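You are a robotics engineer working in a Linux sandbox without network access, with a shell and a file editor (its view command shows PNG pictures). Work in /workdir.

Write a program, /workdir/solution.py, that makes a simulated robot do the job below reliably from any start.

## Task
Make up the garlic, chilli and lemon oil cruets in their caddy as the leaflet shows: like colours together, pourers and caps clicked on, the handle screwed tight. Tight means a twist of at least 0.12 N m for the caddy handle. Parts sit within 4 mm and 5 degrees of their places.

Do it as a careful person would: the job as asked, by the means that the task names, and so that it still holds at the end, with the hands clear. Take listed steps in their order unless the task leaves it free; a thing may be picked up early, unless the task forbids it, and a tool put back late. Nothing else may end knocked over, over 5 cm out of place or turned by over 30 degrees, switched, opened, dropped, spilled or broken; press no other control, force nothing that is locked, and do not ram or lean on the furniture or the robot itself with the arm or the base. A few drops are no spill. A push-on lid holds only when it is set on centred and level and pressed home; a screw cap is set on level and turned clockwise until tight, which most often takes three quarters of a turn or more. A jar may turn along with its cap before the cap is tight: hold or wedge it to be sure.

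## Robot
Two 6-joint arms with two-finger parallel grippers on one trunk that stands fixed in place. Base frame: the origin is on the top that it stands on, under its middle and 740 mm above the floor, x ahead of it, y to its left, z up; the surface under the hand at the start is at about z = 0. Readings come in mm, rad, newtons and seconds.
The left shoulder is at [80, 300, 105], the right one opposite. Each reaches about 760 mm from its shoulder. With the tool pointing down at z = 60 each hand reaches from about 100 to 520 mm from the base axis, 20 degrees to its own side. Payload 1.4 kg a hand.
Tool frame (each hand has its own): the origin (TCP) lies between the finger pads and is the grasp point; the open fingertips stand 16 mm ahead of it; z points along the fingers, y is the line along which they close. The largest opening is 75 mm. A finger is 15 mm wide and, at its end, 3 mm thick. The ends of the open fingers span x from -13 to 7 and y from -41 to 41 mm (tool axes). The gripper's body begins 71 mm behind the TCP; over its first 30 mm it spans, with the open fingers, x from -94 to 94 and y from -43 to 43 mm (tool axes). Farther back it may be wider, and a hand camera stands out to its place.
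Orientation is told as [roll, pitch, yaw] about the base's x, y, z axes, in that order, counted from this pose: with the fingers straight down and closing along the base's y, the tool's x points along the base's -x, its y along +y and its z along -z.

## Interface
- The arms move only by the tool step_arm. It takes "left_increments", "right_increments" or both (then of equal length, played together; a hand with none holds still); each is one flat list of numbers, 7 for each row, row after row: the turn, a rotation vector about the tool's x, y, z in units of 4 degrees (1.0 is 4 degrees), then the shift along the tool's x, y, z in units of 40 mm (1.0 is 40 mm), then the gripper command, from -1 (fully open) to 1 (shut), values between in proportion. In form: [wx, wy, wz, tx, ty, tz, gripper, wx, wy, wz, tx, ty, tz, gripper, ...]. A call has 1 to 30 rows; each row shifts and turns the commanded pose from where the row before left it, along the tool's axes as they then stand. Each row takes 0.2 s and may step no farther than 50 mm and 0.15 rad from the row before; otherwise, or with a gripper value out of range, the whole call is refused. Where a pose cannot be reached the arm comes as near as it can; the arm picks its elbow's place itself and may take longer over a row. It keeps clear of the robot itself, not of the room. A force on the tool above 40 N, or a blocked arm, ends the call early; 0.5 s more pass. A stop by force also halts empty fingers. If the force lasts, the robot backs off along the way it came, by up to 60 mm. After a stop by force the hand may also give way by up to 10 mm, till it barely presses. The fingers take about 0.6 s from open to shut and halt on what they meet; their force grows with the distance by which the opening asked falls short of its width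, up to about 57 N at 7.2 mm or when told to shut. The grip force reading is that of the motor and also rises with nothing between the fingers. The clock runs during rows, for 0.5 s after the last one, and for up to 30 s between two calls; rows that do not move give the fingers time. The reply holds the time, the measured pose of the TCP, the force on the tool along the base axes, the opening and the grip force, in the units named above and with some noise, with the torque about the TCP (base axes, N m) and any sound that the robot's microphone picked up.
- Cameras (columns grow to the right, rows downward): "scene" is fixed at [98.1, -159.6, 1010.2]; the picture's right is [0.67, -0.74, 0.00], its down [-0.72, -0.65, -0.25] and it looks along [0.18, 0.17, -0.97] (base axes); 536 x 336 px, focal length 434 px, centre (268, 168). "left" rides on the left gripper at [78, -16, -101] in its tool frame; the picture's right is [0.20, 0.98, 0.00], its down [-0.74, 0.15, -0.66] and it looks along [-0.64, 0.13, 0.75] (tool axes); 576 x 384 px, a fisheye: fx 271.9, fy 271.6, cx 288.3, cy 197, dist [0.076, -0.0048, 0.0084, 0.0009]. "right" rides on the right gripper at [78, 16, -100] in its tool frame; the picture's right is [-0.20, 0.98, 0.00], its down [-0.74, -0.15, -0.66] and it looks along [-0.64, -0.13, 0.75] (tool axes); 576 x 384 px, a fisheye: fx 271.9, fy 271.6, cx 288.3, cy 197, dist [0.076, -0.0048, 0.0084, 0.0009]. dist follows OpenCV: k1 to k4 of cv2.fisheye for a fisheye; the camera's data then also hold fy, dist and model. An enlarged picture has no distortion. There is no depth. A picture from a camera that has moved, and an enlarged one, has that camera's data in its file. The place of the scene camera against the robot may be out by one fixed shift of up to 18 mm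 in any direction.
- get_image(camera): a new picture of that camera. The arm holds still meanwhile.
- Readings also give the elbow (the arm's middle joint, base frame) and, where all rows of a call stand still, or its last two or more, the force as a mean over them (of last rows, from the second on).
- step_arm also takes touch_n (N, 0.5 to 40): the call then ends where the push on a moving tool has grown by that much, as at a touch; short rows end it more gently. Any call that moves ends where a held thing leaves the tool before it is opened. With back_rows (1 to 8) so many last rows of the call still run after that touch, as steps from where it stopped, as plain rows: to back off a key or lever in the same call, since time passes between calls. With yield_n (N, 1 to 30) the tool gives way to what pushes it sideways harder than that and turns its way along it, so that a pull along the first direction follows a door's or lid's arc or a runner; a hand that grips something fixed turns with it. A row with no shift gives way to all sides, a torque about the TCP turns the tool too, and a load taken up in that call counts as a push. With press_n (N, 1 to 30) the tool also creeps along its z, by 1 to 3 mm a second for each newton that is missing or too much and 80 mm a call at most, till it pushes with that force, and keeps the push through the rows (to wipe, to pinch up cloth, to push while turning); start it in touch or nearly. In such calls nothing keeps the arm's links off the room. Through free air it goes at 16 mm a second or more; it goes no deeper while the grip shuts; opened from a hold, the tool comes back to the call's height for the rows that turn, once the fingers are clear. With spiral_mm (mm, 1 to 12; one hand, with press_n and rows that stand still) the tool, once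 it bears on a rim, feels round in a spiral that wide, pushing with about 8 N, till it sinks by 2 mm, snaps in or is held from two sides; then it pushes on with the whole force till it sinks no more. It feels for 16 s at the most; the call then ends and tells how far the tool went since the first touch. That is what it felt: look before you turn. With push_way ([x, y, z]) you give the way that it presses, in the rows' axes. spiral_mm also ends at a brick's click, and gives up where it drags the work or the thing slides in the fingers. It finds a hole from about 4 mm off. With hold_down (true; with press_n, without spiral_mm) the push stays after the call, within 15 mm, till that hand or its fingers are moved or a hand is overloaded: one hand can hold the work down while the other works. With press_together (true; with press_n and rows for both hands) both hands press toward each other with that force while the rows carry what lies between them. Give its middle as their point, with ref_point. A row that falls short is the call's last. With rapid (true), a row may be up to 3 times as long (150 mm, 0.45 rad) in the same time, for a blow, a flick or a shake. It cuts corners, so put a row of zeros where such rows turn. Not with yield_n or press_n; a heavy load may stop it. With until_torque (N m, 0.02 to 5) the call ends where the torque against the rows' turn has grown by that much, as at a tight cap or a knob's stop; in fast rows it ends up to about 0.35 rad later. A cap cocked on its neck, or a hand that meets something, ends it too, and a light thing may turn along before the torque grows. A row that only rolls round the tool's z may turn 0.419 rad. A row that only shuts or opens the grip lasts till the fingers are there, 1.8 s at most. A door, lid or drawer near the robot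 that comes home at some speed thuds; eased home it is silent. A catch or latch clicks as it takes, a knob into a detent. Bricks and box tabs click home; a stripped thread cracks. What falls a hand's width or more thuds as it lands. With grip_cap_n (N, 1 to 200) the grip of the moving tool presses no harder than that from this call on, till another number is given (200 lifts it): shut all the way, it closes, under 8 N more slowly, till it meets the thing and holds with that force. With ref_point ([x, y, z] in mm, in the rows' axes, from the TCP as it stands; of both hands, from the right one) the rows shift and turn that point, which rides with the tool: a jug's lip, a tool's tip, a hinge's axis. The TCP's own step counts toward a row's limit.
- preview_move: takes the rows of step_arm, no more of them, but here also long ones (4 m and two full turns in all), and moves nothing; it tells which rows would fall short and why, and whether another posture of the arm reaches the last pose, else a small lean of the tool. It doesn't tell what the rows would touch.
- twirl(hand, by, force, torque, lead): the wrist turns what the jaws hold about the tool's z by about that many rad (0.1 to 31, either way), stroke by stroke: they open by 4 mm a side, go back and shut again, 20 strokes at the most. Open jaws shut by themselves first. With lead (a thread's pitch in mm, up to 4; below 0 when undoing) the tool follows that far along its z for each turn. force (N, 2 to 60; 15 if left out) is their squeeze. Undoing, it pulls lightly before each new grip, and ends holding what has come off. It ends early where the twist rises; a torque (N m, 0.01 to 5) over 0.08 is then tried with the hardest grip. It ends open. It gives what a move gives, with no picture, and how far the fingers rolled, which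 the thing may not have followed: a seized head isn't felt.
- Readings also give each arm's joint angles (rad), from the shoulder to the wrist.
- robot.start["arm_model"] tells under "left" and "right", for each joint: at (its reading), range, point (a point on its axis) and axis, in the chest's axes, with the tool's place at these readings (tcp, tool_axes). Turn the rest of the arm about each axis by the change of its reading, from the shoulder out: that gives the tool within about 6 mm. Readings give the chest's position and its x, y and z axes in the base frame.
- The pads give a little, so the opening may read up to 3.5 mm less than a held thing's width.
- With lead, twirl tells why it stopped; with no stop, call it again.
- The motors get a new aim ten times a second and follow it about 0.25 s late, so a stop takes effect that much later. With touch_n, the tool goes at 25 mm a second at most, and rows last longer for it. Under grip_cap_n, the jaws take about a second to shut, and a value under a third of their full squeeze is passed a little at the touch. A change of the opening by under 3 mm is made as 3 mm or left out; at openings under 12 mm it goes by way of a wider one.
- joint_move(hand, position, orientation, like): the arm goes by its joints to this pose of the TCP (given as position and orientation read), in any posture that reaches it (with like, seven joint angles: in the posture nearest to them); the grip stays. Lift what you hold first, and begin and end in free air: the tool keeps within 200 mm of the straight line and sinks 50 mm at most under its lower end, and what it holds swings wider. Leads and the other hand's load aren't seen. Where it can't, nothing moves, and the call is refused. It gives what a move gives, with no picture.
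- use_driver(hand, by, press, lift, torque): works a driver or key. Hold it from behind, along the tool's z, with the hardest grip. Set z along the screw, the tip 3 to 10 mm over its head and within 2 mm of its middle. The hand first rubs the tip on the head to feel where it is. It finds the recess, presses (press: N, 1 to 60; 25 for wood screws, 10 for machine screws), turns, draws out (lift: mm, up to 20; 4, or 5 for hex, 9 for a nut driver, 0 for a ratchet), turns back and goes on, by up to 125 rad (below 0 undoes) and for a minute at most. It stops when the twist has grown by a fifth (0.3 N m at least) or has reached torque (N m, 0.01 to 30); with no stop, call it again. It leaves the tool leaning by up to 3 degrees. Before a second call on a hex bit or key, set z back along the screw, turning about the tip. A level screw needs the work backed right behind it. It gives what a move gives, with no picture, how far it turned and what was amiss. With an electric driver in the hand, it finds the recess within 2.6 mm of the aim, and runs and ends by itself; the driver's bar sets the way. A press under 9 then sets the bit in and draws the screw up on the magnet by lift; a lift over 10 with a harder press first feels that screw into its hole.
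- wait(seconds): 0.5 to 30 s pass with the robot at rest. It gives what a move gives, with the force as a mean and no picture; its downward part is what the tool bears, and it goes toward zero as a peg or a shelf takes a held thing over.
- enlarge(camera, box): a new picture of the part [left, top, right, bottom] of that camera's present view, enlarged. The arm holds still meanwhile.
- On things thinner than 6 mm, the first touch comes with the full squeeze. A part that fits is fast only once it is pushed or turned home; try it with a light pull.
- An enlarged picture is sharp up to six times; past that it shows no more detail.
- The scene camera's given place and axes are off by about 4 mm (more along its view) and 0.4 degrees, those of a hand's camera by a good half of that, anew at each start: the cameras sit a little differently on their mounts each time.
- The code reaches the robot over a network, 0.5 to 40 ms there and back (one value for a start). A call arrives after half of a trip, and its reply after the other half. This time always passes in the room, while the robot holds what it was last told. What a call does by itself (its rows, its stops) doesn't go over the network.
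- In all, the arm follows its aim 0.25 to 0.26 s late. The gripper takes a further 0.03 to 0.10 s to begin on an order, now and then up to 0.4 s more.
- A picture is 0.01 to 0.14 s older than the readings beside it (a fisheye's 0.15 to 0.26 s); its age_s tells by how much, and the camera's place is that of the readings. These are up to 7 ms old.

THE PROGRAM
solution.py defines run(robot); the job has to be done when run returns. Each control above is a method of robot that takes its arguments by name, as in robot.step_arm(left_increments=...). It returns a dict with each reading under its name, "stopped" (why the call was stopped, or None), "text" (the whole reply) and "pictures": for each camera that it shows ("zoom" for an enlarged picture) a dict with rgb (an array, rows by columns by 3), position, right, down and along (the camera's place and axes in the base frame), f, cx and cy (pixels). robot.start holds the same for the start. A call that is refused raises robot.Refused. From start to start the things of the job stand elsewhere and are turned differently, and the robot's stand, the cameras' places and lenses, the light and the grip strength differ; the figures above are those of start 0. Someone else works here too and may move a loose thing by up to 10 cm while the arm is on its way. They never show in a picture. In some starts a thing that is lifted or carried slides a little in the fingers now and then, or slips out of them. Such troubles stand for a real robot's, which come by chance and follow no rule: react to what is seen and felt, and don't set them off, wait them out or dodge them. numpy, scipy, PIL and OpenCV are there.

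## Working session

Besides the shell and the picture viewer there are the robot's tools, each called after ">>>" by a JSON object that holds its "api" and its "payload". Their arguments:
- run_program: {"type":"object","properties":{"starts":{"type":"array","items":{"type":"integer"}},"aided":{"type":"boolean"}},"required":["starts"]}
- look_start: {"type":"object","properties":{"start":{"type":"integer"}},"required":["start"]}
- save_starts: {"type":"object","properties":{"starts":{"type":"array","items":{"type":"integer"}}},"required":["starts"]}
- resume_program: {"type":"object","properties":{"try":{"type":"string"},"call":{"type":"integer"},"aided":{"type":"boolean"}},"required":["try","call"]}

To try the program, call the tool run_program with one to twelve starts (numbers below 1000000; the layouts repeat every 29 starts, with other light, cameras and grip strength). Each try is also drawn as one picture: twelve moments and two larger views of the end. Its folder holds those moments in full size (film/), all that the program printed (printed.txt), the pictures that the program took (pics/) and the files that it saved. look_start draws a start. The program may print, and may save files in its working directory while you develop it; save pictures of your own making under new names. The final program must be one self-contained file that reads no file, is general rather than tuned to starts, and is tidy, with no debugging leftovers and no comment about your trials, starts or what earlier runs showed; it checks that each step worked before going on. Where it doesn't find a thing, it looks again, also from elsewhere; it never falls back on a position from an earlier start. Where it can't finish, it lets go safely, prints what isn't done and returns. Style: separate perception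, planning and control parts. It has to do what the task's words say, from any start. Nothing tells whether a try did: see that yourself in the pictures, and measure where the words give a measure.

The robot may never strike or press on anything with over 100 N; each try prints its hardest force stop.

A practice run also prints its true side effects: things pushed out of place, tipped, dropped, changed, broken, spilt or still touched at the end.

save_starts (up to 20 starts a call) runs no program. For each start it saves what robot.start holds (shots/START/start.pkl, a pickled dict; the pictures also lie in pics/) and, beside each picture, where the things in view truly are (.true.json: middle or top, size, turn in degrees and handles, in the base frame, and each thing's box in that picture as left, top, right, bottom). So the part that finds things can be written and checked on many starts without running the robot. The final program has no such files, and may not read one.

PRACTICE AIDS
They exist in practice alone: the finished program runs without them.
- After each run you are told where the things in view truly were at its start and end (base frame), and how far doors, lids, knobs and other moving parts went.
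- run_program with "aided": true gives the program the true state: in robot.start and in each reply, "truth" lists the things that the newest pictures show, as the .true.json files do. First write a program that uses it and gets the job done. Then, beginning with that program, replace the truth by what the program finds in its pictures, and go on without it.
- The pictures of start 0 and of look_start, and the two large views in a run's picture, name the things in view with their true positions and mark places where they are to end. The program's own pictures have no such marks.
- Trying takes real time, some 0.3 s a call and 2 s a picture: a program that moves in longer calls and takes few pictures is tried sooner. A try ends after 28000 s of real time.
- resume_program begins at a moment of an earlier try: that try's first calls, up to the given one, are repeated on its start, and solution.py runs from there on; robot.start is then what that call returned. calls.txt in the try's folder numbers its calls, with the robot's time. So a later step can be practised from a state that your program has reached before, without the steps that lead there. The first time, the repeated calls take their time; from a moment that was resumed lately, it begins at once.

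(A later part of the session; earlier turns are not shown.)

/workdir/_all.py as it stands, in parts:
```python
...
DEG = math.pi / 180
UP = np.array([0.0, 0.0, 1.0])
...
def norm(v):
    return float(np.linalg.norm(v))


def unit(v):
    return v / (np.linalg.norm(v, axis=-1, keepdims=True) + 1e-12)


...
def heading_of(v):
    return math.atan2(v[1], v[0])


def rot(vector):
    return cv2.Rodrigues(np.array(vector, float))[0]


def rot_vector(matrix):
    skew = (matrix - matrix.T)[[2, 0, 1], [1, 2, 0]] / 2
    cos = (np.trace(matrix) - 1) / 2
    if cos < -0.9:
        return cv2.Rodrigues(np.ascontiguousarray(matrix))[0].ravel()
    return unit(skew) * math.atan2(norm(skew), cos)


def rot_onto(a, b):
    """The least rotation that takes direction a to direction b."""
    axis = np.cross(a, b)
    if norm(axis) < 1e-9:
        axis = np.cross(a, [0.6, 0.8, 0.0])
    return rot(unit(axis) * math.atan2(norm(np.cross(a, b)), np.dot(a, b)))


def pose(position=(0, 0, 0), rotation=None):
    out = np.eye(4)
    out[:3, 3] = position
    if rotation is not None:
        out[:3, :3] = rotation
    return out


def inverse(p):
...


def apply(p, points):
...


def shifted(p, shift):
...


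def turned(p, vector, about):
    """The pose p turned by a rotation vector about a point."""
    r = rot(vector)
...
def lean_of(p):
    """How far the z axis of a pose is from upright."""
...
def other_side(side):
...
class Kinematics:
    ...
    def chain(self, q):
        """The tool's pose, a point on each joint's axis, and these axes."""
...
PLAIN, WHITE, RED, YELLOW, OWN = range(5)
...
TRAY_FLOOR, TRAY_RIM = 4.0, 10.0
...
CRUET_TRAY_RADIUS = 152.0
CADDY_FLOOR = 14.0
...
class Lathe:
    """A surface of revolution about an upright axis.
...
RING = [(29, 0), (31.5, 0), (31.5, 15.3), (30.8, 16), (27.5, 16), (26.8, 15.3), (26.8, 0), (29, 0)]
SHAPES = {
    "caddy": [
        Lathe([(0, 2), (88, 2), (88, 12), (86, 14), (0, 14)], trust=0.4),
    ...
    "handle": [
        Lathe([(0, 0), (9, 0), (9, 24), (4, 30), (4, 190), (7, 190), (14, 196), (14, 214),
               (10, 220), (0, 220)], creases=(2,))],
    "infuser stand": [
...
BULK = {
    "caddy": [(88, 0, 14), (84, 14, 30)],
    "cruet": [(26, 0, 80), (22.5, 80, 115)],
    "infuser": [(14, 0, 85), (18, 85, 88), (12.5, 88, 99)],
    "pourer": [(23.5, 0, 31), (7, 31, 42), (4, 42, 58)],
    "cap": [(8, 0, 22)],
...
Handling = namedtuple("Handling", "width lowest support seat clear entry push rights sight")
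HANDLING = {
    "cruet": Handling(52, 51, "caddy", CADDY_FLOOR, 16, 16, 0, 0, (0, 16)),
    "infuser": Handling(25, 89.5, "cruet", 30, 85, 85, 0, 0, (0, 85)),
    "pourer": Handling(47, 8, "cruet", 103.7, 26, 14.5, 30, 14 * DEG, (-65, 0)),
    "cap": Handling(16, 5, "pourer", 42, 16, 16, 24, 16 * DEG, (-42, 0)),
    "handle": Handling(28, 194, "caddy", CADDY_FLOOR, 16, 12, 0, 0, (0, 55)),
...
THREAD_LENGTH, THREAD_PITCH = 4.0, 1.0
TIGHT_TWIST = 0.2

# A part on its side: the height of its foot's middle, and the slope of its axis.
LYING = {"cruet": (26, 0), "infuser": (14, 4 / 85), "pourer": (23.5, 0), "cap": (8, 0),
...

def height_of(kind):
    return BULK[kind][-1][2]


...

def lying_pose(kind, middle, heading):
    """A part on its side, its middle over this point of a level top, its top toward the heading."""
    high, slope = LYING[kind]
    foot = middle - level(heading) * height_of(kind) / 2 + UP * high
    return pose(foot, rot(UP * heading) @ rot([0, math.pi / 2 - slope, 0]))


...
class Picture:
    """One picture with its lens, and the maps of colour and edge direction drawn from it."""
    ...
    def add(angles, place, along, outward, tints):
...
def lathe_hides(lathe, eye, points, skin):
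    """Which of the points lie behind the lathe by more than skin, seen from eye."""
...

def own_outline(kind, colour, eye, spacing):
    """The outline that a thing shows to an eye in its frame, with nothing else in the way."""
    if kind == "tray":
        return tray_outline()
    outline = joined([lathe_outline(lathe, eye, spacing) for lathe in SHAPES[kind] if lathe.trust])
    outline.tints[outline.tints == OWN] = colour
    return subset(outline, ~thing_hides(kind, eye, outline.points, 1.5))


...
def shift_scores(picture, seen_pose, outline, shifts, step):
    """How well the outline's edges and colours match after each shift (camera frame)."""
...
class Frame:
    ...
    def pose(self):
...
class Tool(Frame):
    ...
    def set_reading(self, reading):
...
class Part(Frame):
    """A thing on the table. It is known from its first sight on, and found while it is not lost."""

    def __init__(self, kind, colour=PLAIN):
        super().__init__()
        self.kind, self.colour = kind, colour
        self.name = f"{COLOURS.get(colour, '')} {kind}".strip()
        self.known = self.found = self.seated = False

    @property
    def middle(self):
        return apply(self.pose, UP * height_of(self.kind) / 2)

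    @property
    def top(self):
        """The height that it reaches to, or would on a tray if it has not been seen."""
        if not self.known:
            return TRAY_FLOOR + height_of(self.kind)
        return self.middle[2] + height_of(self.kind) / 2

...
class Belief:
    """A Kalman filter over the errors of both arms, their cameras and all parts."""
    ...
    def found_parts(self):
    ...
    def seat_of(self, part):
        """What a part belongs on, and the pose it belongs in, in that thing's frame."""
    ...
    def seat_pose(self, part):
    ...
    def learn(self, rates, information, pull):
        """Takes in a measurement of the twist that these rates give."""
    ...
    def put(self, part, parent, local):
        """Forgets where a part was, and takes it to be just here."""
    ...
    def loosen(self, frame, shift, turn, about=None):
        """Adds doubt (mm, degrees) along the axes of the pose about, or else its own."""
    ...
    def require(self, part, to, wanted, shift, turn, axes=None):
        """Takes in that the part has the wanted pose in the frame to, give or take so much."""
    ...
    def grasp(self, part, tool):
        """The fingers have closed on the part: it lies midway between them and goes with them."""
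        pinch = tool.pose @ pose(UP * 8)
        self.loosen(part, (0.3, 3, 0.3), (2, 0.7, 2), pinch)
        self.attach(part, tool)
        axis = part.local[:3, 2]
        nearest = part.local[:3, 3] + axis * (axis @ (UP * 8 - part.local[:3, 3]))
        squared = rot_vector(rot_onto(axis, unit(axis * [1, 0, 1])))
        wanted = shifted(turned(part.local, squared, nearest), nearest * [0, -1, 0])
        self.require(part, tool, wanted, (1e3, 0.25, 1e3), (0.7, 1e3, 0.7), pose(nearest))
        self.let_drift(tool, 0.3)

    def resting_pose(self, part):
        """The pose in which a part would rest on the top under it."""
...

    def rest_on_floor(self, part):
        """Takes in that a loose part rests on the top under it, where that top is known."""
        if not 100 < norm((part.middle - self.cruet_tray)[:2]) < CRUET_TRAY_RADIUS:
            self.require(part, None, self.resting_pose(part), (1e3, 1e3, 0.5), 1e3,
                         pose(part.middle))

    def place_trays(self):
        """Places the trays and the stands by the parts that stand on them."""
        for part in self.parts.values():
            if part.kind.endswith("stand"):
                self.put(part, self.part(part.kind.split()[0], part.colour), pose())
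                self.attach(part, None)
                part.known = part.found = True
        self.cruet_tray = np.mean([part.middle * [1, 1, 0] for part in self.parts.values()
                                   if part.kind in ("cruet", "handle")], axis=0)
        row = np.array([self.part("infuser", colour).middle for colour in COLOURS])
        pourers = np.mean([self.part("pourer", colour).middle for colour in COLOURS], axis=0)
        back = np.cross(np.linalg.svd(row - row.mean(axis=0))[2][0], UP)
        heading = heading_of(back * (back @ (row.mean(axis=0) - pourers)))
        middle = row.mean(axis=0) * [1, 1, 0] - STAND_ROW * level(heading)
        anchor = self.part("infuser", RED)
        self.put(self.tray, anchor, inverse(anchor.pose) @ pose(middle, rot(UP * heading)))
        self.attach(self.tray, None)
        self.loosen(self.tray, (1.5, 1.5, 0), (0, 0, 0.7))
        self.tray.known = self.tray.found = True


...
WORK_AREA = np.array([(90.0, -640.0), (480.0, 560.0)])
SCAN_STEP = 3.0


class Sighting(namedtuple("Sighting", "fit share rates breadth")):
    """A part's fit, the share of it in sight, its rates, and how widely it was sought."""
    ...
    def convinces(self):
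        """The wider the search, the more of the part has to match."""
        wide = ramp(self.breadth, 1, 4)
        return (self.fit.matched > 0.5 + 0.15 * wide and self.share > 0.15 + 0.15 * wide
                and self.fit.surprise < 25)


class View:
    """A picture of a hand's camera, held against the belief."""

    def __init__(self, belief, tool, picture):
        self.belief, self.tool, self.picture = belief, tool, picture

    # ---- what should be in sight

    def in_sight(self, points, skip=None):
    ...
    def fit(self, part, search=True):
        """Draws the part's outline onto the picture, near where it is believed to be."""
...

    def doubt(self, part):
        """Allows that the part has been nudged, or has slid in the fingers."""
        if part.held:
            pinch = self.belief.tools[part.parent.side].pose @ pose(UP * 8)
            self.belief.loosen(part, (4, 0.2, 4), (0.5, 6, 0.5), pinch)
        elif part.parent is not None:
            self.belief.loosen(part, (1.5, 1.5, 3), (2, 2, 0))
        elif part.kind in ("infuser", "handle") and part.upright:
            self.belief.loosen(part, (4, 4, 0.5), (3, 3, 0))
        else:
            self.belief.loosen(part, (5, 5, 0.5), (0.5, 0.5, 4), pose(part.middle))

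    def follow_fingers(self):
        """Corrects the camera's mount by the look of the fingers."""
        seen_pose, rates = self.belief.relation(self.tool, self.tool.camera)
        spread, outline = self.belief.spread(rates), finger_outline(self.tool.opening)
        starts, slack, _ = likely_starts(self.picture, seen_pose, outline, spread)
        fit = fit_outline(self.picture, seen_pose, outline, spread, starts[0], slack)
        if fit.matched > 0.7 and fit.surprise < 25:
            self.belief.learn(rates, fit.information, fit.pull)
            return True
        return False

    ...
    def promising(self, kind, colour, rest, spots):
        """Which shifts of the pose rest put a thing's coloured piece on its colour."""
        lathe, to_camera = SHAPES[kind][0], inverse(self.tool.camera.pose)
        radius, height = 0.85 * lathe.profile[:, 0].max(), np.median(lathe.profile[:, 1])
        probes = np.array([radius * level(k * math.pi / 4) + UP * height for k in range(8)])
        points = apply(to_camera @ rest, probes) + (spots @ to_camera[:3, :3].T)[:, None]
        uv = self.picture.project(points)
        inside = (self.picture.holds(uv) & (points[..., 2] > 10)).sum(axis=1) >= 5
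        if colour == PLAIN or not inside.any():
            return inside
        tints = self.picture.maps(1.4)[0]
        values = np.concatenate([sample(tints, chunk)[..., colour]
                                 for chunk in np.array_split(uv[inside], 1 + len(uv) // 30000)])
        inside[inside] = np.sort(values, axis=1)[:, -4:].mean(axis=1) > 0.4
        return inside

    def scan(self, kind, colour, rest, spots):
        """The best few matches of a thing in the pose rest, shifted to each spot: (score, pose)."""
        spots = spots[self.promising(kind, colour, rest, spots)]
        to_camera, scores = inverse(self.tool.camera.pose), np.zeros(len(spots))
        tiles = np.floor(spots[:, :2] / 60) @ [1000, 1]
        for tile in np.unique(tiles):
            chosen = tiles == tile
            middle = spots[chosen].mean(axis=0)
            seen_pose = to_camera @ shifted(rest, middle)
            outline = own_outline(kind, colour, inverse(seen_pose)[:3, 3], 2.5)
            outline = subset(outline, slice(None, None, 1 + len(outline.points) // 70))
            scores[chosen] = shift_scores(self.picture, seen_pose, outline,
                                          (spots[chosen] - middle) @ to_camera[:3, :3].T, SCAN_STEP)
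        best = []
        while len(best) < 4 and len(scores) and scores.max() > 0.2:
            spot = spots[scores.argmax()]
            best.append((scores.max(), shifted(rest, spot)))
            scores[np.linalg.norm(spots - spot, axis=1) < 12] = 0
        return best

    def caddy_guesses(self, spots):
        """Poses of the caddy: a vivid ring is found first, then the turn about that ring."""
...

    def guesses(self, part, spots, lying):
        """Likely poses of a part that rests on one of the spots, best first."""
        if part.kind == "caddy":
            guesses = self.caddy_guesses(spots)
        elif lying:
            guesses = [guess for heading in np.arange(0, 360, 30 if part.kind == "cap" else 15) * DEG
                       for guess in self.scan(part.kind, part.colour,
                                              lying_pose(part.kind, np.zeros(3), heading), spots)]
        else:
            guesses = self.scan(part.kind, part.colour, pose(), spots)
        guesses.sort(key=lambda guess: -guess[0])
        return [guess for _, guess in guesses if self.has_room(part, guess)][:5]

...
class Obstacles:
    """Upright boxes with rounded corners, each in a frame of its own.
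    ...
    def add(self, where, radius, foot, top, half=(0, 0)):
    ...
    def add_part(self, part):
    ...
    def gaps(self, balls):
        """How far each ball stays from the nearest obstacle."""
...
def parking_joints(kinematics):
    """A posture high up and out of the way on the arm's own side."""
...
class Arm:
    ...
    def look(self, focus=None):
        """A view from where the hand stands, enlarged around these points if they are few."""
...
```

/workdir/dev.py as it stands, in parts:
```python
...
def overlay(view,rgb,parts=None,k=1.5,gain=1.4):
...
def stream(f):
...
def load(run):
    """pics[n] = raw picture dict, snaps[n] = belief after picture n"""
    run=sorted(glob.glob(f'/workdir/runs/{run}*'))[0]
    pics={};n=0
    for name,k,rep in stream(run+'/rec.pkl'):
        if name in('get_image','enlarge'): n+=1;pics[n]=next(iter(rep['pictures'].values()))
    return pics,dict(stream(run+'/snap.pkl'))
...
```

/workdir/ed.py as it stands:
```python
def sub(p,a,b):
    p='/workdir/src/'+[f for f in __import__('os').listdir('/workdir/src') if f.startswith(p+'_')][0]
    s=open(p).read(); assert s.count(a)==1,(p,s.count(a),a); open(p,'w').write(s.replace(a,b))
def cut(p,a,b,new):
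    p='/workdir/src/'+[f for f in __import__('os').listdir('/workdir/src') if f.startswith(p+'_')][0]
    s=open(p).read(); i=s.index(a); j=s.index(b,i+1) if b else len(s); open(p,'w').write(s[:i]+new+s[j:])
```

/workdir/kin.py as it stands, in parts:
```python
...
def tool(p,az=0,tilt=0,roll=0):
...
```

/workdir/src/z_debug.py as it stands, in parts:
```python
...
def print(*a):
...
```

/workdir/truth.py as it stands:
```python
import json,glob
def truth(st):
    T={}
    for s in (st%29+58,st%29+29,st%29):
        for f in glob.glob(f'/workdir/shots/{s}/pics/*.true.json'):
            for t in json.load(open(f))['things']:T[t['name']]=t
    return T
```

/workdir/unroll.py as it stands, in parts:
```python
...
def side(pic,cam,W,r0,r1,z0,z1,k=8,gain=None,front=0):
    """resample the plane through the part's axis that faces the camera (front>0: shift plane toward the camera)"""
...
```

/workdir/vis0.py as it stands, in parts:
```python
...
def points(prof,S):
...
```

```bash
cd /workdir && cat > e3.py <<'EOF'
from ed import *
# ---------- a
sub('a','''        Lathe([(0, 0), (9, 0), (9, 24), (4, 30), (4, 190), (7, 190), (14, 196), (14, 214),
               (10, 220), (0, 220)], creases=(2,))],''','''        Lathe([(0, 190), (7, 190), (14, 196), (14, 214), (10, 220), (0, 220)]),
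        Lathe([(0, 0), (9, 0), (9, 24), (4, 30), (4, 190)], creases=(2,))],''')
sub('a','''SHAPES = {
''','''# The first lathe of a part is its head: the piece that is easiest to pick out.
SHAPES = {
''')
sub('a','''"cruet": Handling(52, 51, "caddy", CADDY_FLOOR, 16, 16, 0, 0, (0, 16)),
    "infuser": Handling(25, 89.5,''','''"cruet": Handling(52, 51, "caddy", CADDY_FLOOR, 16, 16, 0, 10 * DEG, (0, 16)),
    "infuser": Handling(25, 90.5,''')
sub('a','TIGHT_TWIST = 0.2\n','TIGHT_TWIST = 0.22\n')
cut('a','# A part on its side: the height','def height_of','''# Other places by which a fallen part can be held, only to lay it down elsewhere:
# how high on it, and how wide it is there.
OTHER_HOLDS = {"cruet": [(30, 52)], "infuser": [(55, 28), (25, 28)], "pourer": [], "cap": [],
               "handle": [(130, 8), (170, 8), (80, 8)]}
# The slope of a part's axis when it lies on its side.
LYING_SLOPE = {"cruet": 0, "infuser": 4 / 85, "pourer": 0, "cap": 0, "handle": 5 / 196}


''')
cut('a','def lying_pose(',None,'''def head_of(kind):
    """The middle of a part's head, in its own frame."""
    heights = SHAPES[kind][0].profile[:, 1]
    return UP * (heights.min() + heights.max()) / 2


def lowest_of(kind, where):
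    """The height of the lowest point of a part with this pose."""
    return min(where[2, 3] + z * where[2, 2] - radius * math.hypot(*where[2, :2])
               for radius, *ends in BULK[kind] for z in ends)


def set_on(kind, where, floor):
    """A part's pose, raised or lowered till the part touches a top of this height."""
    return shifted(where, UP * (floor - lowest_of(kind, where)))


def leaning_pose(kind, under, heading, lean):
    """A part that touches a top, its middle over the point under, leaning toward the heading."""
    rotation = rot(UP * heading) @ rot([0, lean, 0])
    return set_on(kind, pose(under - rotation[:, 2] * height_of(kind) / 2, rotation), under[2])


def lying_pose(kind, under, heading):
    return leaning_pose(kind, under, heading, math.pi / 2 - LYING_SLOPE[kind])


def end_for_end(kind, where):
    """A part's pose, turned over about its middle."""
    return where @ pose(UP * height_of(kind), rot([math.pi, 0, 0]))


def directions(count):
    """So many (heading, lean) pairs, spread evenly over the sphere."""
    index = np.arange(count)
    return zip(index * math.pi * (3 - math.sqrt(5)), np.arccos(1 - 2 * (index + 0.5) / count))
''')
# ---------- b
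sub('b','''def own_outline(kind, colour, eye, spacing):
    """The outline that a thing shows to an eye in its frame, with nothing else in the way."""''','''def own_outline(kind, colour, eye, spacing, pieces=None):
    """The outline that a thing, or its first few pieces, shows to an eye in its frame."""''')
sub('b','''for lathe in SHAPES[kind] if lathe.trust])''','''for lathe in SHAPES[kind][:pieces]])''')
# ---------- c
sub('c','''    """A thing on the table. It is known from its first sight on, and found while it is not lost."""
''','''    """A thing on the table.

    It is known from its first sight on, found while it is not lost, and disturbed
    once it has been lost. While it is held, grip is its width between the fingers.
    """
''')
sub('c','''        self.known = self.found = self.seated = False
''','''        self.known = self.found = self.disturbed = self.clicked = self.seated = False
        self.grip = None
''')
sub('c','''would on a tray if it has not been seen."""
        if not self.known:''','''would on a tray if it is not found."""
        if not self.found:''')
sub('c','''        axis = part.local[:3, 2]
        nearest = part.local[:3, 3] + axis * (axis @ (UP * 8 - part.local[:3, 3]))
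        squared = rot_vector(rot_onto(axis, unit(axis * [1, 0, 1])))
''','''        axis = part.local[:3, 2]
        nearest = part.local[:3, 3] + axis * (axis @ (UP * 8 - part.local[:3, 3]))
        squared = rot_vector(rot_onto(axis, unit(axis * [1, 0, 1])))
        if abs(axis[1]) > 0.7:
            nearest = apply(part.local, UP * height_of(part.kind) / 2)
            squared = rot_vector(rot_onto(axis, unit(axis * [0, 1, 0])))
''')
cut('c','    def rest_on_floor(self','    def place_trays','''    def rest_on_floor(self, part):
        """Takes in that a loose part rests on the top under it, if it nearly does."""
        local, resting = part.pose, self.resting_pose(part)
        if (abs(lowest_of(part.kind, local) - lowest_of(part.kind, resting)) < 4
                and abs(lean_of(local) - lean_of(resting)) < 10 * DEG
                and not 100 < norm((part.middle - self.cruet_tray)[:2]) < CRUET_TRAY_RADIUS):
            squared = rot_vector(rot_onto(local[:3, 2], resting[:3, 2]))
            wanted = set_on(part.kind, turned(local, squared, part.middle),
                            lowest_of(part.kind, resting))
            self.require(part, None, wanted, (1e3, 1e3, 0.5), (1, 1, 1e3), pose(part.middle))

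''')
# ---------- d
cut('d','    def doubt(self','    def follow_fingers','''    def doubt(self, part):
        """Allows that the part has been nudged, or has slid in the fingers."""
        if part.seated:
            self.doubt(part.parent)
        elif part.held:
            pinch = self.belief.tools[part.parent.side].pose @ pose(UP * 8)
            self.belief.loosen(part, (4, 0.2, 4), (0.5, 6, 0.5), pinch)
        elif part.parent is not None:
            self.belief.loosen(part, (1.5, 1.5, 3), (2, 2, 0))
        elif part.kind in ("infuser", "handle") and part.upright:
            self.belief.loosen(part, (4, 4, 0.5), (3, 3, 0))
        elif part.upright:
            self.belief.loosen(part, (5, 5, 0), (0, 0, 4))
        else:
            self.belief.loosen(part, (5, 5, 1), (1, 1, 4), pose(part.middle))

''')
sub('d','''        lathe, to_camera = SHAPES[kind][0], inverse(self.tool.camera.pose)
        radius, height = 0.85 * lathe.profile[:, 0].max(), np.median(lathe.profile[:, 1])
''','''        lathe, to_camera = SHAPES[kind][0], inverse(self.tool.camera.pose)
        radius, height = 0.85 * lathe.profile[:, 0].max(), np.median(lathe.profile[:, 1])
''')
sub('d','def scan(self, kind, colour, rest, spots):','def scan(self, kind, colour, rest, spots, pieces=None):')
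sub('d','inverse(seen_pose)[:3, 3], 2.5)','inverse(seen_pose)[:3, 3], 2.5, pieces)')
cut('d','    def guesses(self',None,'''    def heads(self, part, spots):
        """The best few places for the head of a fallen part, whichever way it points."""
        kind, matches, heads = part.kind, [], []
        for heading, lean in directions(36):
            rest = leaning_pose(kind, np.zeros(3), heading, lean)
            rest = shifted(rest, apply(rest, head_of(kind)) * [-1, -1, 0])
            matches += self.scan(kind, part.colour, rest, spots, pieces=1)
        eye = self.tool.camera.pose[:3, 3]
        for _, guess in sorted(matches, key=lambda match: -match[0]):
            ray = unit(apply(guess, head_of(kind)) - eye)
            if all(norm(ray - other) > 0.04 for other in heads) and self.is_open(part, guess):
                heads.append(ray)
        return heads[:4]

    def fallen_guesses(self, part, spots):
        """Poses of a fallen part: its head is found first, then the way it points from there."""
        kind, camera, guesses = part.kind, self.tool.camera.pose, []
        nudges = np.array(list(itertools.product((-3, 0, 3), (-3, 0, 3), (0,))))
        for ray in self.heads(part, spots):
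            matches = []
            for heading, lean in directions(80 + int(height_of(kind) ** 2 / 40)):
                guess = leaning_pose(kind, UP * TRAY_FLOOR / 2, heading, lean)
                head = apply(guess, head_of(kind))
                guess = shifted(guess, camera[:3, 3] + ray * (head - camera[:3, 3])[2] / ray[2] - head)
                seen_pose = inverse(camera) @ guess
                outline = own_outline(kind, part.colour, inverse(seen_pose)[:3, 3],
                                      2 + height_of(kind) / 30)
                scores = shift_scores(self.picture, seen_pose, outline, nudges, 4)
                matches.append((scores.max(), shifted(guess, camera[:3, :3] @ nudges[scores.argmax()])))
            guesses += sorted(matches, key=lambda match: -match[0])[:6]
        return guesses

    def is_open(self, part, guess):
        """Whether the head of a part could be there, and is not that of another part."""
        head = apply(guess, head_of(part.kind))
        eye = self.tool.camera.pose[:3, 3]
        for other in self.belief.found_parts():
            if other.kind != "tray" and (other.colour == part.colour or part.colour == PLAIN):
                into = inverse(other.pose)
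                far = head + unit(head - eye) * 1000
                if lathe_hides(SHAPES[other.kind][0], apply(into, eye), apply(into, [far]), 0)[0]:
                    return other.kind == "caddy"
        return True

    def has_room(self, part, guess):
        """Whether a part could be there without running into a thing that has been found."""
        things = Obstacles()
        things.add(pose(), 5000, -500, -10)
        for other in self.belief.found_parts():
            if other.kind in ("caddy", *HANDLING):
                things.add_part(other)
        axis = np.array([(*apply(guess, UP * z), radius) for radius, foot, top in BULK[part.kind]
                         for z in np.linspace(foot, top, 5)[1:-1]])
        return things.gaps(axis * [1, 1, 1, 0.3]).min() > 0

    def suppose(self, part, guess, doubt):
        """Takes a part to be about in this pose, with a doubt of its height, lean and heading."""
        self.belief.put(part, None, guess)
        height, lean, heading = doubt
        self.belief.loosen(part, (60, 60, height), (lean, lean, heading), pose(part.middle))

    def try_out(self, part, guess, doubt):
        """The sighting of a part that is about in this pose; the belief stays as it is."""
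        before = part.parent, part.local, self.belief.covariance.copy()
        self.suppose(part, guess, doubt)
        sighting = self.fit(part, search=False)
        part.parent, part.local, self.belief.covariance = before
        return sighting

    def adopt(self, part, guess, doubt):
        """Takes a part to be about in this pose, and corrects that by its look."""
        self.suppose(part, guess, doubt)
        sighting = self.fit(part, search=False)
        self.belief.learn(sighting.rates, sighting.fit.information, sighting.fit.pull)

    def turn_over(self, part):
        """Takes a part to be end for end, if it matches better so; tells whether it does."""
        guess = end_for_end(part.kind, part.pose)
        as_is, over = (self.try_out(part, each, SETTLED) for each in (part.pose, guess))
        if not (as_is and over and over.fit.matched > as_is.fit.matched + 0.05):
            return False
        self.adopt(part, guess, SETTLED)
        return True

    def guesses(self, part, around, radius):
        """Likely poses of a part, each with its doubt, in groups from the likeliest on."""
        def best(matches, count):
            ranked = [guess for _, guess in sorted(matches, key=lambda match: -match[0])]
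            return [guess for guess in ranked if self.has_room(part, guess)][:count]

        spots = self.spots(around, radius)
        if part.kind == "caddy":
            yield [(guess, TURNED) for guess in best(self.caddy_guesses(spots), 5)]
            return
        spots[:, 2] = TRAY_FLOOR / 2 if part.disturbed else TRAY_FLOOR
        yield [(guess, SETTLED if part.disturbed else STANDING)
               for guess in best(self.scan(part.kind, part.colour, pose(), spots), 5)]
        if part.disturbed and self.belief.seat_of(part)[0].located:
            seat, entry = self.belief.seat_pose(part), HANDLING[part.kind].entry
            if norm((seat[:3, 3] - around)[:2]) < 40:
                yield [(shifted(seat, UP * rise), SETTLED) for rise in (0, 4, min(entry, 12))]
        if part.disturbed or part.kind == "cap":
            yield [(guess, FALLEN) for guess in best(self.fallen_guesses(part, spots), 24)]

    def find(self, part, around, radius):
        """Looks for a part within radius of a place; tells whether it is found now."""
        results = []
        for group in self.guesses(part, around, radius):
            for guess, doubt in group:
                sighting = self.try_out(part, guess, doubt)
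                if sighting and sighting.identifies:
                    results.append((sighting.likeness - 0.04 * (doubt is FALLEN), guess, doubt))
            if results and max(likeness for likeness, _, _ in results) > 0.8:
                break
        if results:
            self.adopt(part, *max(results, key=lambda result: result[0])[1:])
            part.found = True
        return part.found
''')
sub('d','''                and self.fit.surprise < 25)
''','''                and self.fit.surprise < 25)

    @property
    def identifies(self):
        """Whether it would do for a part that might be anywhere."""
        return self.merit > 0.63 and self.fit.tinted > 0.35 and self.share > 0.5

    @property
    def likeness(self):
        return self.merit * min(1, self.fit.tinted + 0.3) * self.share ** 0.25
''')
sub('d','''SCAN_STEP = 3.0
''','''SCAN_STEP = 3.0
# Doubts of a guessed pose: of its height (mm), its lean and its heading (degrees).
STANDING, TURNED, SETTLED, FALLEN = (0.3, 0.2, 0), (0.3, 0.2, 20), (2, 3, 10), (6, 12, 12)
''')
EOF
python3 e3.py; cat > t10.py <<'EOF'
# offline: find a lost part in logged views.  t10.py run part_name first_pic last_pic
exec(open('dev.py').read())
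run,name,a,b_=sys.argv[1],sys.argv[2],int(sys.argv[3]),int(sys.argv[4])
pics,snaps=load(run); R=sorted(glob.glob(f'/workdir/runs/{run}*'))[0]
S=next(stream(R+'/rec.pkl'))[2]; ims=[]
around=np.array(eval(sys.argv[5]),float)
for n in range(a,b_+1):
    if n not in snaps: continue
    s=snaps[n]; B=Belief(S); tool=B.tools[s['side']]
    tool.set_reading(s['tool']); tool.camera.local=inverse(tool.pose)@s['camera']; tool.opening=s['opening']; B.covariance*=1e-3
    o=B.tools[other_side(s['side'])]; o.set_reading(o.kinematics.chain(parking_joints(o.kinematics))[0])
    for p in B.parts.values():
        if p.name in s['parts'] and p.name!=name: B.put(p,None,s['parts'][p.name]); p.found=p.known=True
    part=next(p for p in B.parts.values() if p.name==name); part.known=part.disturbed=True
    v=View(B,tool,Picture(pics[n],s['wood'])); t=time.time()
    ok=v.find(part,around,float(sys.argv[6]) if len(sys.argv)>6 else 330)
    f=v.fit(part) if ok else None
    print(n,ok,'%.0fs'%(time.time()-t),*((part.middle.round(1),'lean %.0f head %.0f'%(lean_of(part.pose)/DEG,heading_of(part.pose[:3,2])/DEG),f and 'm%.2f t%.2f v%.2f'%(f.fit.matched,f.fit.tinted,f.share)) if ok else ()),flush=True)
    im=overlay(v,pics[n]['rgb'],[part] if ok else [B.caddy],gain=1.1); cv2.imwrite(f'/tmp/f{n:03d}.jpg',im)
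EOF
rm -f /tmp/f*.jpg; python3 t10.py 024_start22 "yellow infuser" 61 72 "[342,-402,0]"
```

```text
61 False 4s
62 False 8s
63 False 8s
64 False 8s
65 False 7s
66 False 8s
67 False 6s
68 False 1s
69 False 8s
70 False 1s
71 False 8s
72 False 8s
```

```bash
cd /workdir && wc -l src/*.py && cat src/a_model.py
```

```text
   374 src/a_model.py
   372 src/b_see.py
   323 src/c_belief.py
   328 src/d_eyes.py
   568 src/e_plan.py
   174 src/f_control.py
   548 src/g_job.py
   120 src/z_debug.py
  2807 total
"""Makes up three oil cruets in their caddy, in the order of the leaflet.

The program has five parts: models of the robot and of the parts, perception,
planning, control, and the job itself. Lengths are in mm, angles in rad, and a
pose is a 4 x 4 matrix in the base frame unless its name says otherwise.
"""
import itertools
import math
from collections import Counter, namedtuple
from contextlib import contextmanager, suppress

import cv2
import numpy as np
from scipy.spatial import ConvexHull

# ======================================================================
# Models: geometry
# ======================================================================

DEG = math.pi / 180
UP = np.array([0.0, 0.0, 1.0])
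TOOL_DOWN = np.diag([-1.0, 1.0, -1.0])


def norm(v):
    return float(np.linalg.norm(v))


def unit(v):
    return v / (np.linalg.norm(v, axis=-1, keepdims=True) + 1e-12)


def ramp(x, low, high):
    return np.clip((x - low) / (high - low), 0, 1)


def wrap(angle):
    return (angle + math.pi) % (2 * math.pi) - math.pi


def level(heading):
    """The level unit vector with this heading."""
    return np.array([math.cos(heading), math.sin(heading), 0.0])


def heading_of(v):
    return math.atan2(v[1], v[0])


def rot(vector):
    return cv2.Rodrigues(np.array(vector, float))[0]


def rot_vector(matrix):
    skew = (matrix - matrix.T)[[2, 0, 1], [1, 2, 0]] / 2
    cos = (np.trace(matrix) - 1) / 2
    if cos < -0.9:
        return cv2.Rodrigues(np.ascontiguousarray(matrix))[0].ravel()
    return unit(skew) * math.atan2(norm(skew), cos)


def rot_onto(a, b):
    """The least rotation that takes direction a to direction b."""
    axis = np.cross(a, b)
    if norm(axis) < 1e-9:
        axis = np.cross(a, [0.6, 0.8, 0.0])
    return rot(unit(axis) * math.atan2(norm(np.cross(a, b)), np.dot(a, b)))


def pose(position=(0, 0, 0), rotation=None):
    out = np.eye(4)
    out[:3, 3] = position
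    if rotation is not None:
        out[:3, :3] = rotation
    return out


def inverse(p):
    return pose(-p[:3, :3].T @ p[:3, 3], p[:3, :3].T)


def apply(p, points):
    return np.asarray(points, float) @ p[:3, :3].T + p[:3, 3]


def shifted(p, shift):
    return pose(p[:3, 3] + shift, p[:3, :3])


def turned(p, vector, about):
    """The pose p turned by a rotation vector about a point."""
    r = rot(vector)
    return pose(about - r @ about, r) @ p


def motion(twist):
    """The small motion with this shift (first three) and turn (last three)."""
    return pose(twist[:3], rot(twist[3:]))


def twist_of(p):
    return np.r_[p[:3, 3], rot_vector(p[:3, :3])]


def adjoint(p):
    """Takes twists from the frame p to the frame that p is given in."""
    out = np.zeros((6, 6))
    out[:3, :3] = out[3:, 3:] = p[:3, :3]
    out[:3, 3:] = np.cross(p[:3, 3], p[:3, :3].T).T
    return out


def lean_of(p):
    """How far the z axis of a pose is from upright."""
    return math.acos(np.clip(p[2, 2], -1, 1))


def tool_rotation(heading, tilt):
    """Fingers down with the camera behind, then tilted forward to the heading."""
    return rot(UP * heading) @ rot([0, -tilt, 0]) @ TOOL_DOWN


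# ======================================================================
# Models: the robot
# ======================================================================

SIDES = ("left", "right")
MOVING_JOINTS = [0, 1, 3, 4, 5, 6]
MAX_OPENING = 75.0
FINGERTIP = 16.0

# The two edges of a finger that its camera sees against the background, from
# the tip back: x, distance outward from the pad's face, z (tool axes).
FINGER_BACK = np.array([(-5.6, 0.3, 16), (-18.6, 0.27, 1.6), (-39.5, 1.7, -21.6),
                        (-56, 2.84, -39.6)])
FINGER_FRONT = np.array([(5.4, 2.94, 14.9), (5.55, 7.65, -11.9), (5.7, 12.4, -23.7),
                         (5.7, 18.8, -39)])


def other_side(side):
    return SIDES[side == SIDES[0]]


def read_pose(reading, side):
    """The tool's pose as a reading gives it."""
    roll, pitch, yaw = np.eye(3) * reading[side + "_orientation"]
    return pose(reading[side + "_position"], rot(yaw) @ rot(pitch) @ rot(roll) @ TOOL_DOWN)


class Kinematics:
    """An arm as its motors reckon it: a base turn, three pitch joints, a side tilt, a roll."""

    SHOULDER_OUT, UPPER_ARM, FOREARM, WRIST_DROP = 20.0, 264.0, np.array([245.0, 0, 60.0]), 74.0
    WRIST_IN_TOOL = np.array([-44.0, 0.0, -166.3])
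    LINK_KG = (1.2, 0.9, 0.6, 1.0)
    STIFFNESS = np.array([80, 80, 80, 10, 10, 10]) * 1000.0

    def __init__(self, start, side):
        model = start["arm_model"][side]
        self.limits = np.array(model["range"])[MOVING_JOINTS]
        self.base = np.array([*model["point"][0][:2], start["chest position"][2]])
        self.hand = math.copysign(1, model["axis"][0][2])

    def chain(self, q):
        """The tool's pose, a point on each joint's axis, and these axes."""
        frame = rot(UP * self.hand * q[0])
        across = frame[:, 1]
        shoulder = self.base + self.SHOULDER_OUT * frame[:, 0]
        elbow = shoulder + frame @ rot([0, q[1], 0]) @ (self.UPPER_ARM * UP)
        pitch = elbow + frame @ rot([0, q[1] + q[2] - math.pi / 2, 0]) @ self.FOREARM
        frame = frame @ rot([0, q[1] + q[2] + q[3] - math.pi, 0])
        wrist = pitch - self.WRIST_DROP * frame[:, 2]
        side_axis = -self.hand * frame[:, 0]
        frame = rot(side_axis * (q[4] - math.pi / 2)) @ frame
        roll_axis = -self.hand * frame[:, 2]
        frame = rot(roll_axis * q[5]) @ frame @ TOOL_DOWN
        tool = pose(wrist - frame @ self.WRIST_IN_TOOL, frame)
        points = np.array([self.base, shoulder, elbow, pitch, wrist, wrist])
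        axes = np.array([self.hand * UP, across, across, across, side_axis, roll_axis])
        return tool, points, axes

    def solve(self, tool):
        """Joint angles for a tool pose, whatever their limits; None beyond the arm's length."""
        wrist = apply(tool, self.WRIST_IN_TOOL) - self.base
        turn = heading_of(wrist)
        m = rot(-UP * turn) @ tool[:3, :3] @ TOOL_DOWN
        pitch = math.atan2(m[0, 2], m[2, 2])
        out = math.hypot(*wrist[:2]) - self.SHOULDER_OUT + self.WRIST_DROP * math.sin(pitch)
        high = wrist[2] + self.WRIST_DROP * math.cos(pitch)
        span, upper, fore = math.hypot(out, high), self.UPPER_ARM, norm(self.FOREARM)
        bend = (span ** 2 - upper ** 2 - fore ** 2) / (2 * upper * fore)
        if abs(bend) >= 1:
            return None
        bend = math.acos(bend)
        shoulder = math.atan2(out, high) - math.atan2(
            fore * math.sin(bend), upper + fore * math.cos(bend))
        elbow = bend + math.atan2(self.FOREARM[2], self.FOREARM[0])
        return np.array([self.hand * turn, shoulder, elbow, pitch + math.pi - shoulder - elbow,
                         math.pi / 2 + self.hand * math.asin(np.clip(m[1, 2], -1, 1)),
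                         -self.hand * math.atan2(m[1, 0], m[1, 1])])

    def joint_twists(self, q):
        """The twist (base frame) that each joint gives the tool, as columns."""
        _, points, axes = self.chain(q)
        return np.vstack([np.cross(points, axes).T, axes.T])

    def aim_for(self, tool, force, point):
        """The pose to command so that the soft arm stands at tool and pushes so at a point."""
        q = self.solve(tool)
        torques = self.joint_twists(q).T @ np.r_[force, np.cross(point, force)]
        return self.chain(q + torques / self.STIFFNESS)[0]

    def weight_torques(self, q):
        """Roughly what the arm's own weight loads each joint with, in N m."""
        tool, points, axes = self.chain(q)
        middles = [*(points[1:4] + points[2:5]) / 2, apply(tool, [-35, 0, -100])]
        torques = np.zeros(6)
        for middle, kg, joints in zip(middles, self.LINK_KG, (2, 3, 4, 6)):
            arm = middle - points[:joints]
            torques[:joints] += 0.00981 * kg * (
                arm[:, 0] * axes[:joints, 1] - arm[:, 1] * axes[:joints, 0])
        return torques


# ======================================================================
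# Models: the parts
# ======================================================================

PLAIN, WHITE, RED, YELLOW, OWN = range(5)
COLOURS = {WHITE: "white", RED: "red", YELLOW: "yellow"}
TRAY_FLOOR, TRAY_RIM = 4.0, 10.0
TRAY_HALF = np.array([115.0, 120.0])
STAND_ROW = 70.0
CRUET_TRAY_RADIUS = 152.0
CADDY_FLOOR = 14.0
RING_SPREAD = 52.0
STUD_TOP = 26.0


class Lathe:
    """A surface of revolution about an upright axis.

    profile: (radius, height) corners, going outward, up, then inward.
    tint: its colour, one for all faces or one for each.
    creases: the corners that show as an edge even where both faces are seen.
    trust: how much its edges count in a fit.
    """

    def __init__(self, profile, tint=PLAIN, creases=(), trust=1.0, opaque=True, at=(0, 0, 0)):
        self.profile = np.array(profile, float)
        self.tints = np.broadcast_to(tint, len(profile) - 1)
        self.creases, self.trust, self.opaque = creases, trust, opaque
        self.at = np.array(at, float)


def ring_place(colour):
    """The middle of a ring's floor in the caddy's frame."""
    return RING_SPREAD * level(120 * DEG * (colour - WHITE)) + CADDY_FLOOR * UP


RING = [(29, 0), (31.5, 0), (31.5, 15.3), (30.8, 16), (27.5, 16), (26.8, 15.3), (26.8, 0), (29, 0)]
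# The first lathe of a part is its head: the piece that is easiest to pick out.
SHAPES = {
    "caddy": [
        Lathe([(0, 2), (88, 2), (88, 12), (86, 14), (0, 14)], trust=0.4),
        Lathe([(0, 14), (3, 14), (3, 25), (2, STUD_TOP), (0, STUD_TOP)]),
        *[Lathe(RING, colour, at=ring_place(colour)) for colour in COLOURS]],
    "cruet": [
        Lathe([(26, 55), (26, 40), (26.2, 40), (26.2, 70), (26, 70), (26, 55)],
              (PLAIN, OWN, OWN, OWN, PLAIN), creases=(2, 3)),
        Lathe([(0, 0), (24, 0), (26, 2), (26, 39), (25.9, 39)], trust=0.3, opaque=False),
        Lathe([(26, 74), (19, 92), (19, 100), (22, 100), (22, 103), (19, 103), (19, 114),
               (18, 115), (0, 115)], trust=0.3, opaque=False)],
    "infuser": [
        Lathe([(0, 85), (18, 85), (18, 88), (12.5, 88), (12.5, 98), (11.5, 99), (0, 99)],
              OWN, creases=(2, 4)),
        Lathe([(0, 0), (10, 0), *[(14, z) for z in (5, 7.5, 26, 28, 45, 47, 64, 66, 85)], (0, 85)],
              creases=range(3, 10), trust=0.25)],
    "pourer": [
        Lathe([(0, 0), (23.5, 0), (23.5, 29), (21.5, 31), (0, 31)], OWN, creases=(2,)),
        Lathe([(7, 31), (7, 41.7), (4, 41.7), (4, 57), (3, 58), (0, 58)], trust=0.5)],
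    "cap": [
        Lathe([(0, 19), (4.5, 19), (4.5, 0), (8, 0), (8, 19.2), (5.2, 22), (0, 22)], OWN)],
    "handle": [
        Lathe([(0, 190), (7, 190), (14, 196), (14, 214), (10, 220), (0, 220)]),
        Lathe([(0, 0), (9, 0), (9, 24), (4, 30), (4, 190)], creases=(2,))],
    "infuser stand": [
        Lathe([(0, 0), (20, 0), (20, 21.5), (16, 21.5), (16, 1), (0, 1)], creases=(2,))],
    "handle stand": [
        Lathe([(0, 0), (13, 0), (13, 20), (10, 20), (10, 1), (0, 1)], creases=(2,))],
    "tray": [],
    "ring": [Lathe(RING, OWN)],
}

# The room that each kind of thing takes up, as cylinders: radius, foot, top.
BULK = {
    "caddy": [(88, 0, 14), (84, 14, 30)],
    "cruet": [(26, 0, 80), (22.5, 80, 115)],
    "infuser": [(14, 0, 85), (18, 85, 88), (12.5, 88, 99)],
    "pourer": [(23.5, 0, 31), (7, 31, 42), (4, 42, 58)],
    "cap": [(8, 0, 22)],
    "handle": [(9, 0, 30), (4, 30, 190), (14, 190, 220)],
    "infuser stand": [(20, 0, 21.5)],
    "handle stand": [(13, 0, 20)],
    "tray": [(0, 0, TRAY_RIM)],
}

# How a part is handled: the width it is gripped by, the lowest that a fingertip
# may come on it, what it sits on and how high on that, how far above its seat it
# comes clear and how far above it the fit gets close, the hardest push on it, the
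# lean from which it rights itself, and the heights about its seat worth a look.
Handling = namedtuple("Handling", "width lowest support seat clear entry push rights sight")
HANDLING = {
    "cruet": Handling(52, 51, "caddy", CADDY_FLOOR, 16, 16, 0, 10 * DEG, (0, 16)),
    "infuser": Handling(25, 90.5, "cruet", 30, 85, 85, 0, 0, (0, 85)),
    "pourer": Handling(47, 8, "cruet", 103.7, 26, 14.5, 30, 14 * DEG, (-65, 0)),
    "cap": Handling(16, 5, "pourer", 42, 16, 16, 24, 16 * DEG, (-42, 0)),
    "handle": Handling(28, 194, "caddy", CADDY_FLOOR, 16, 12, 0, 0, (0, 55)),
}
THREAD_LENGTH, THREAD_PITCH = 4.0, 1.0
TIGHT_TWIST = 0.22

# Other places by which a fallen part can be held, only to lay it down elsewhere:
# how high on it, and how wide it is there.
OTHER_HOLDS = {"cruet": [(30, 52)], "infuser": [(55, 28), (25, 28)], "pourer": [], "cap": [],
               "handle": [(130, 8), (170, 8), (80, 8)]}
# The slope of a part's axis when it lies on its side.
LYING_SLOPE = {"cruet": 0, "infuser": 4 / 85, "pourer": 0, "cap": 0, "handle": 5 / 196}


def height_of(kind):
    return BULK[kind][-1][2]


def width_of(kind):
    return 2 * max(radius for radius, _, _ in BULK[kind])


def head_of(kind):
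    """The middle of a part's head, in its own frame."""
    heights = SHAPES[kind][0].profile[:, 1]
    return UP * (heights.min() + heights.max()) / 2


def lowest_of(kind, where):
    """The height of the lowest point of a part with this pose."""
    return min(where[2, 3] + z * where[2, 2] - radius * math.hypot(*where[2, :2])
               for radius, *ends in BULK[kind] for z in ends)


def set_on(kind, where, floor):
    """A part's pose, raised or lowered till the part touches a top of this height."""
    return shifted(where, UP * (floor - lowest_of(kind, where)))


def leaning_pose(kind, under, heading, lean):
    """A part that touches a top, its middle over the point under, leaning toward the heading."""
    rotation = rot(UP * heading) @ rot([0, lean, 0])
    return set_on(kind, pose(under - rotation[:, 2] * height_of(kind) / 2, rotation), under[2])


def lying_pose(kind, under, heading):
    return leaning_pose(kind, under, heading, math.pi / 2 - LYING_SLOPE[kind])


def end_for_end(kind, where):
    """A part's pose, turned over about its middle."""
    return where @ pose(UP * height_of(kind), rot([math.pi, 0, 0]))


def directions(count):
    """So many (heading, lean) pairs, spread evenly over the sphere."""
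    index = np.arange(count)
    return zip(index * math.pi * (3 - math.sqrt(5)), np.arccos(1 - 2 * (index + 0.5) / count))
```

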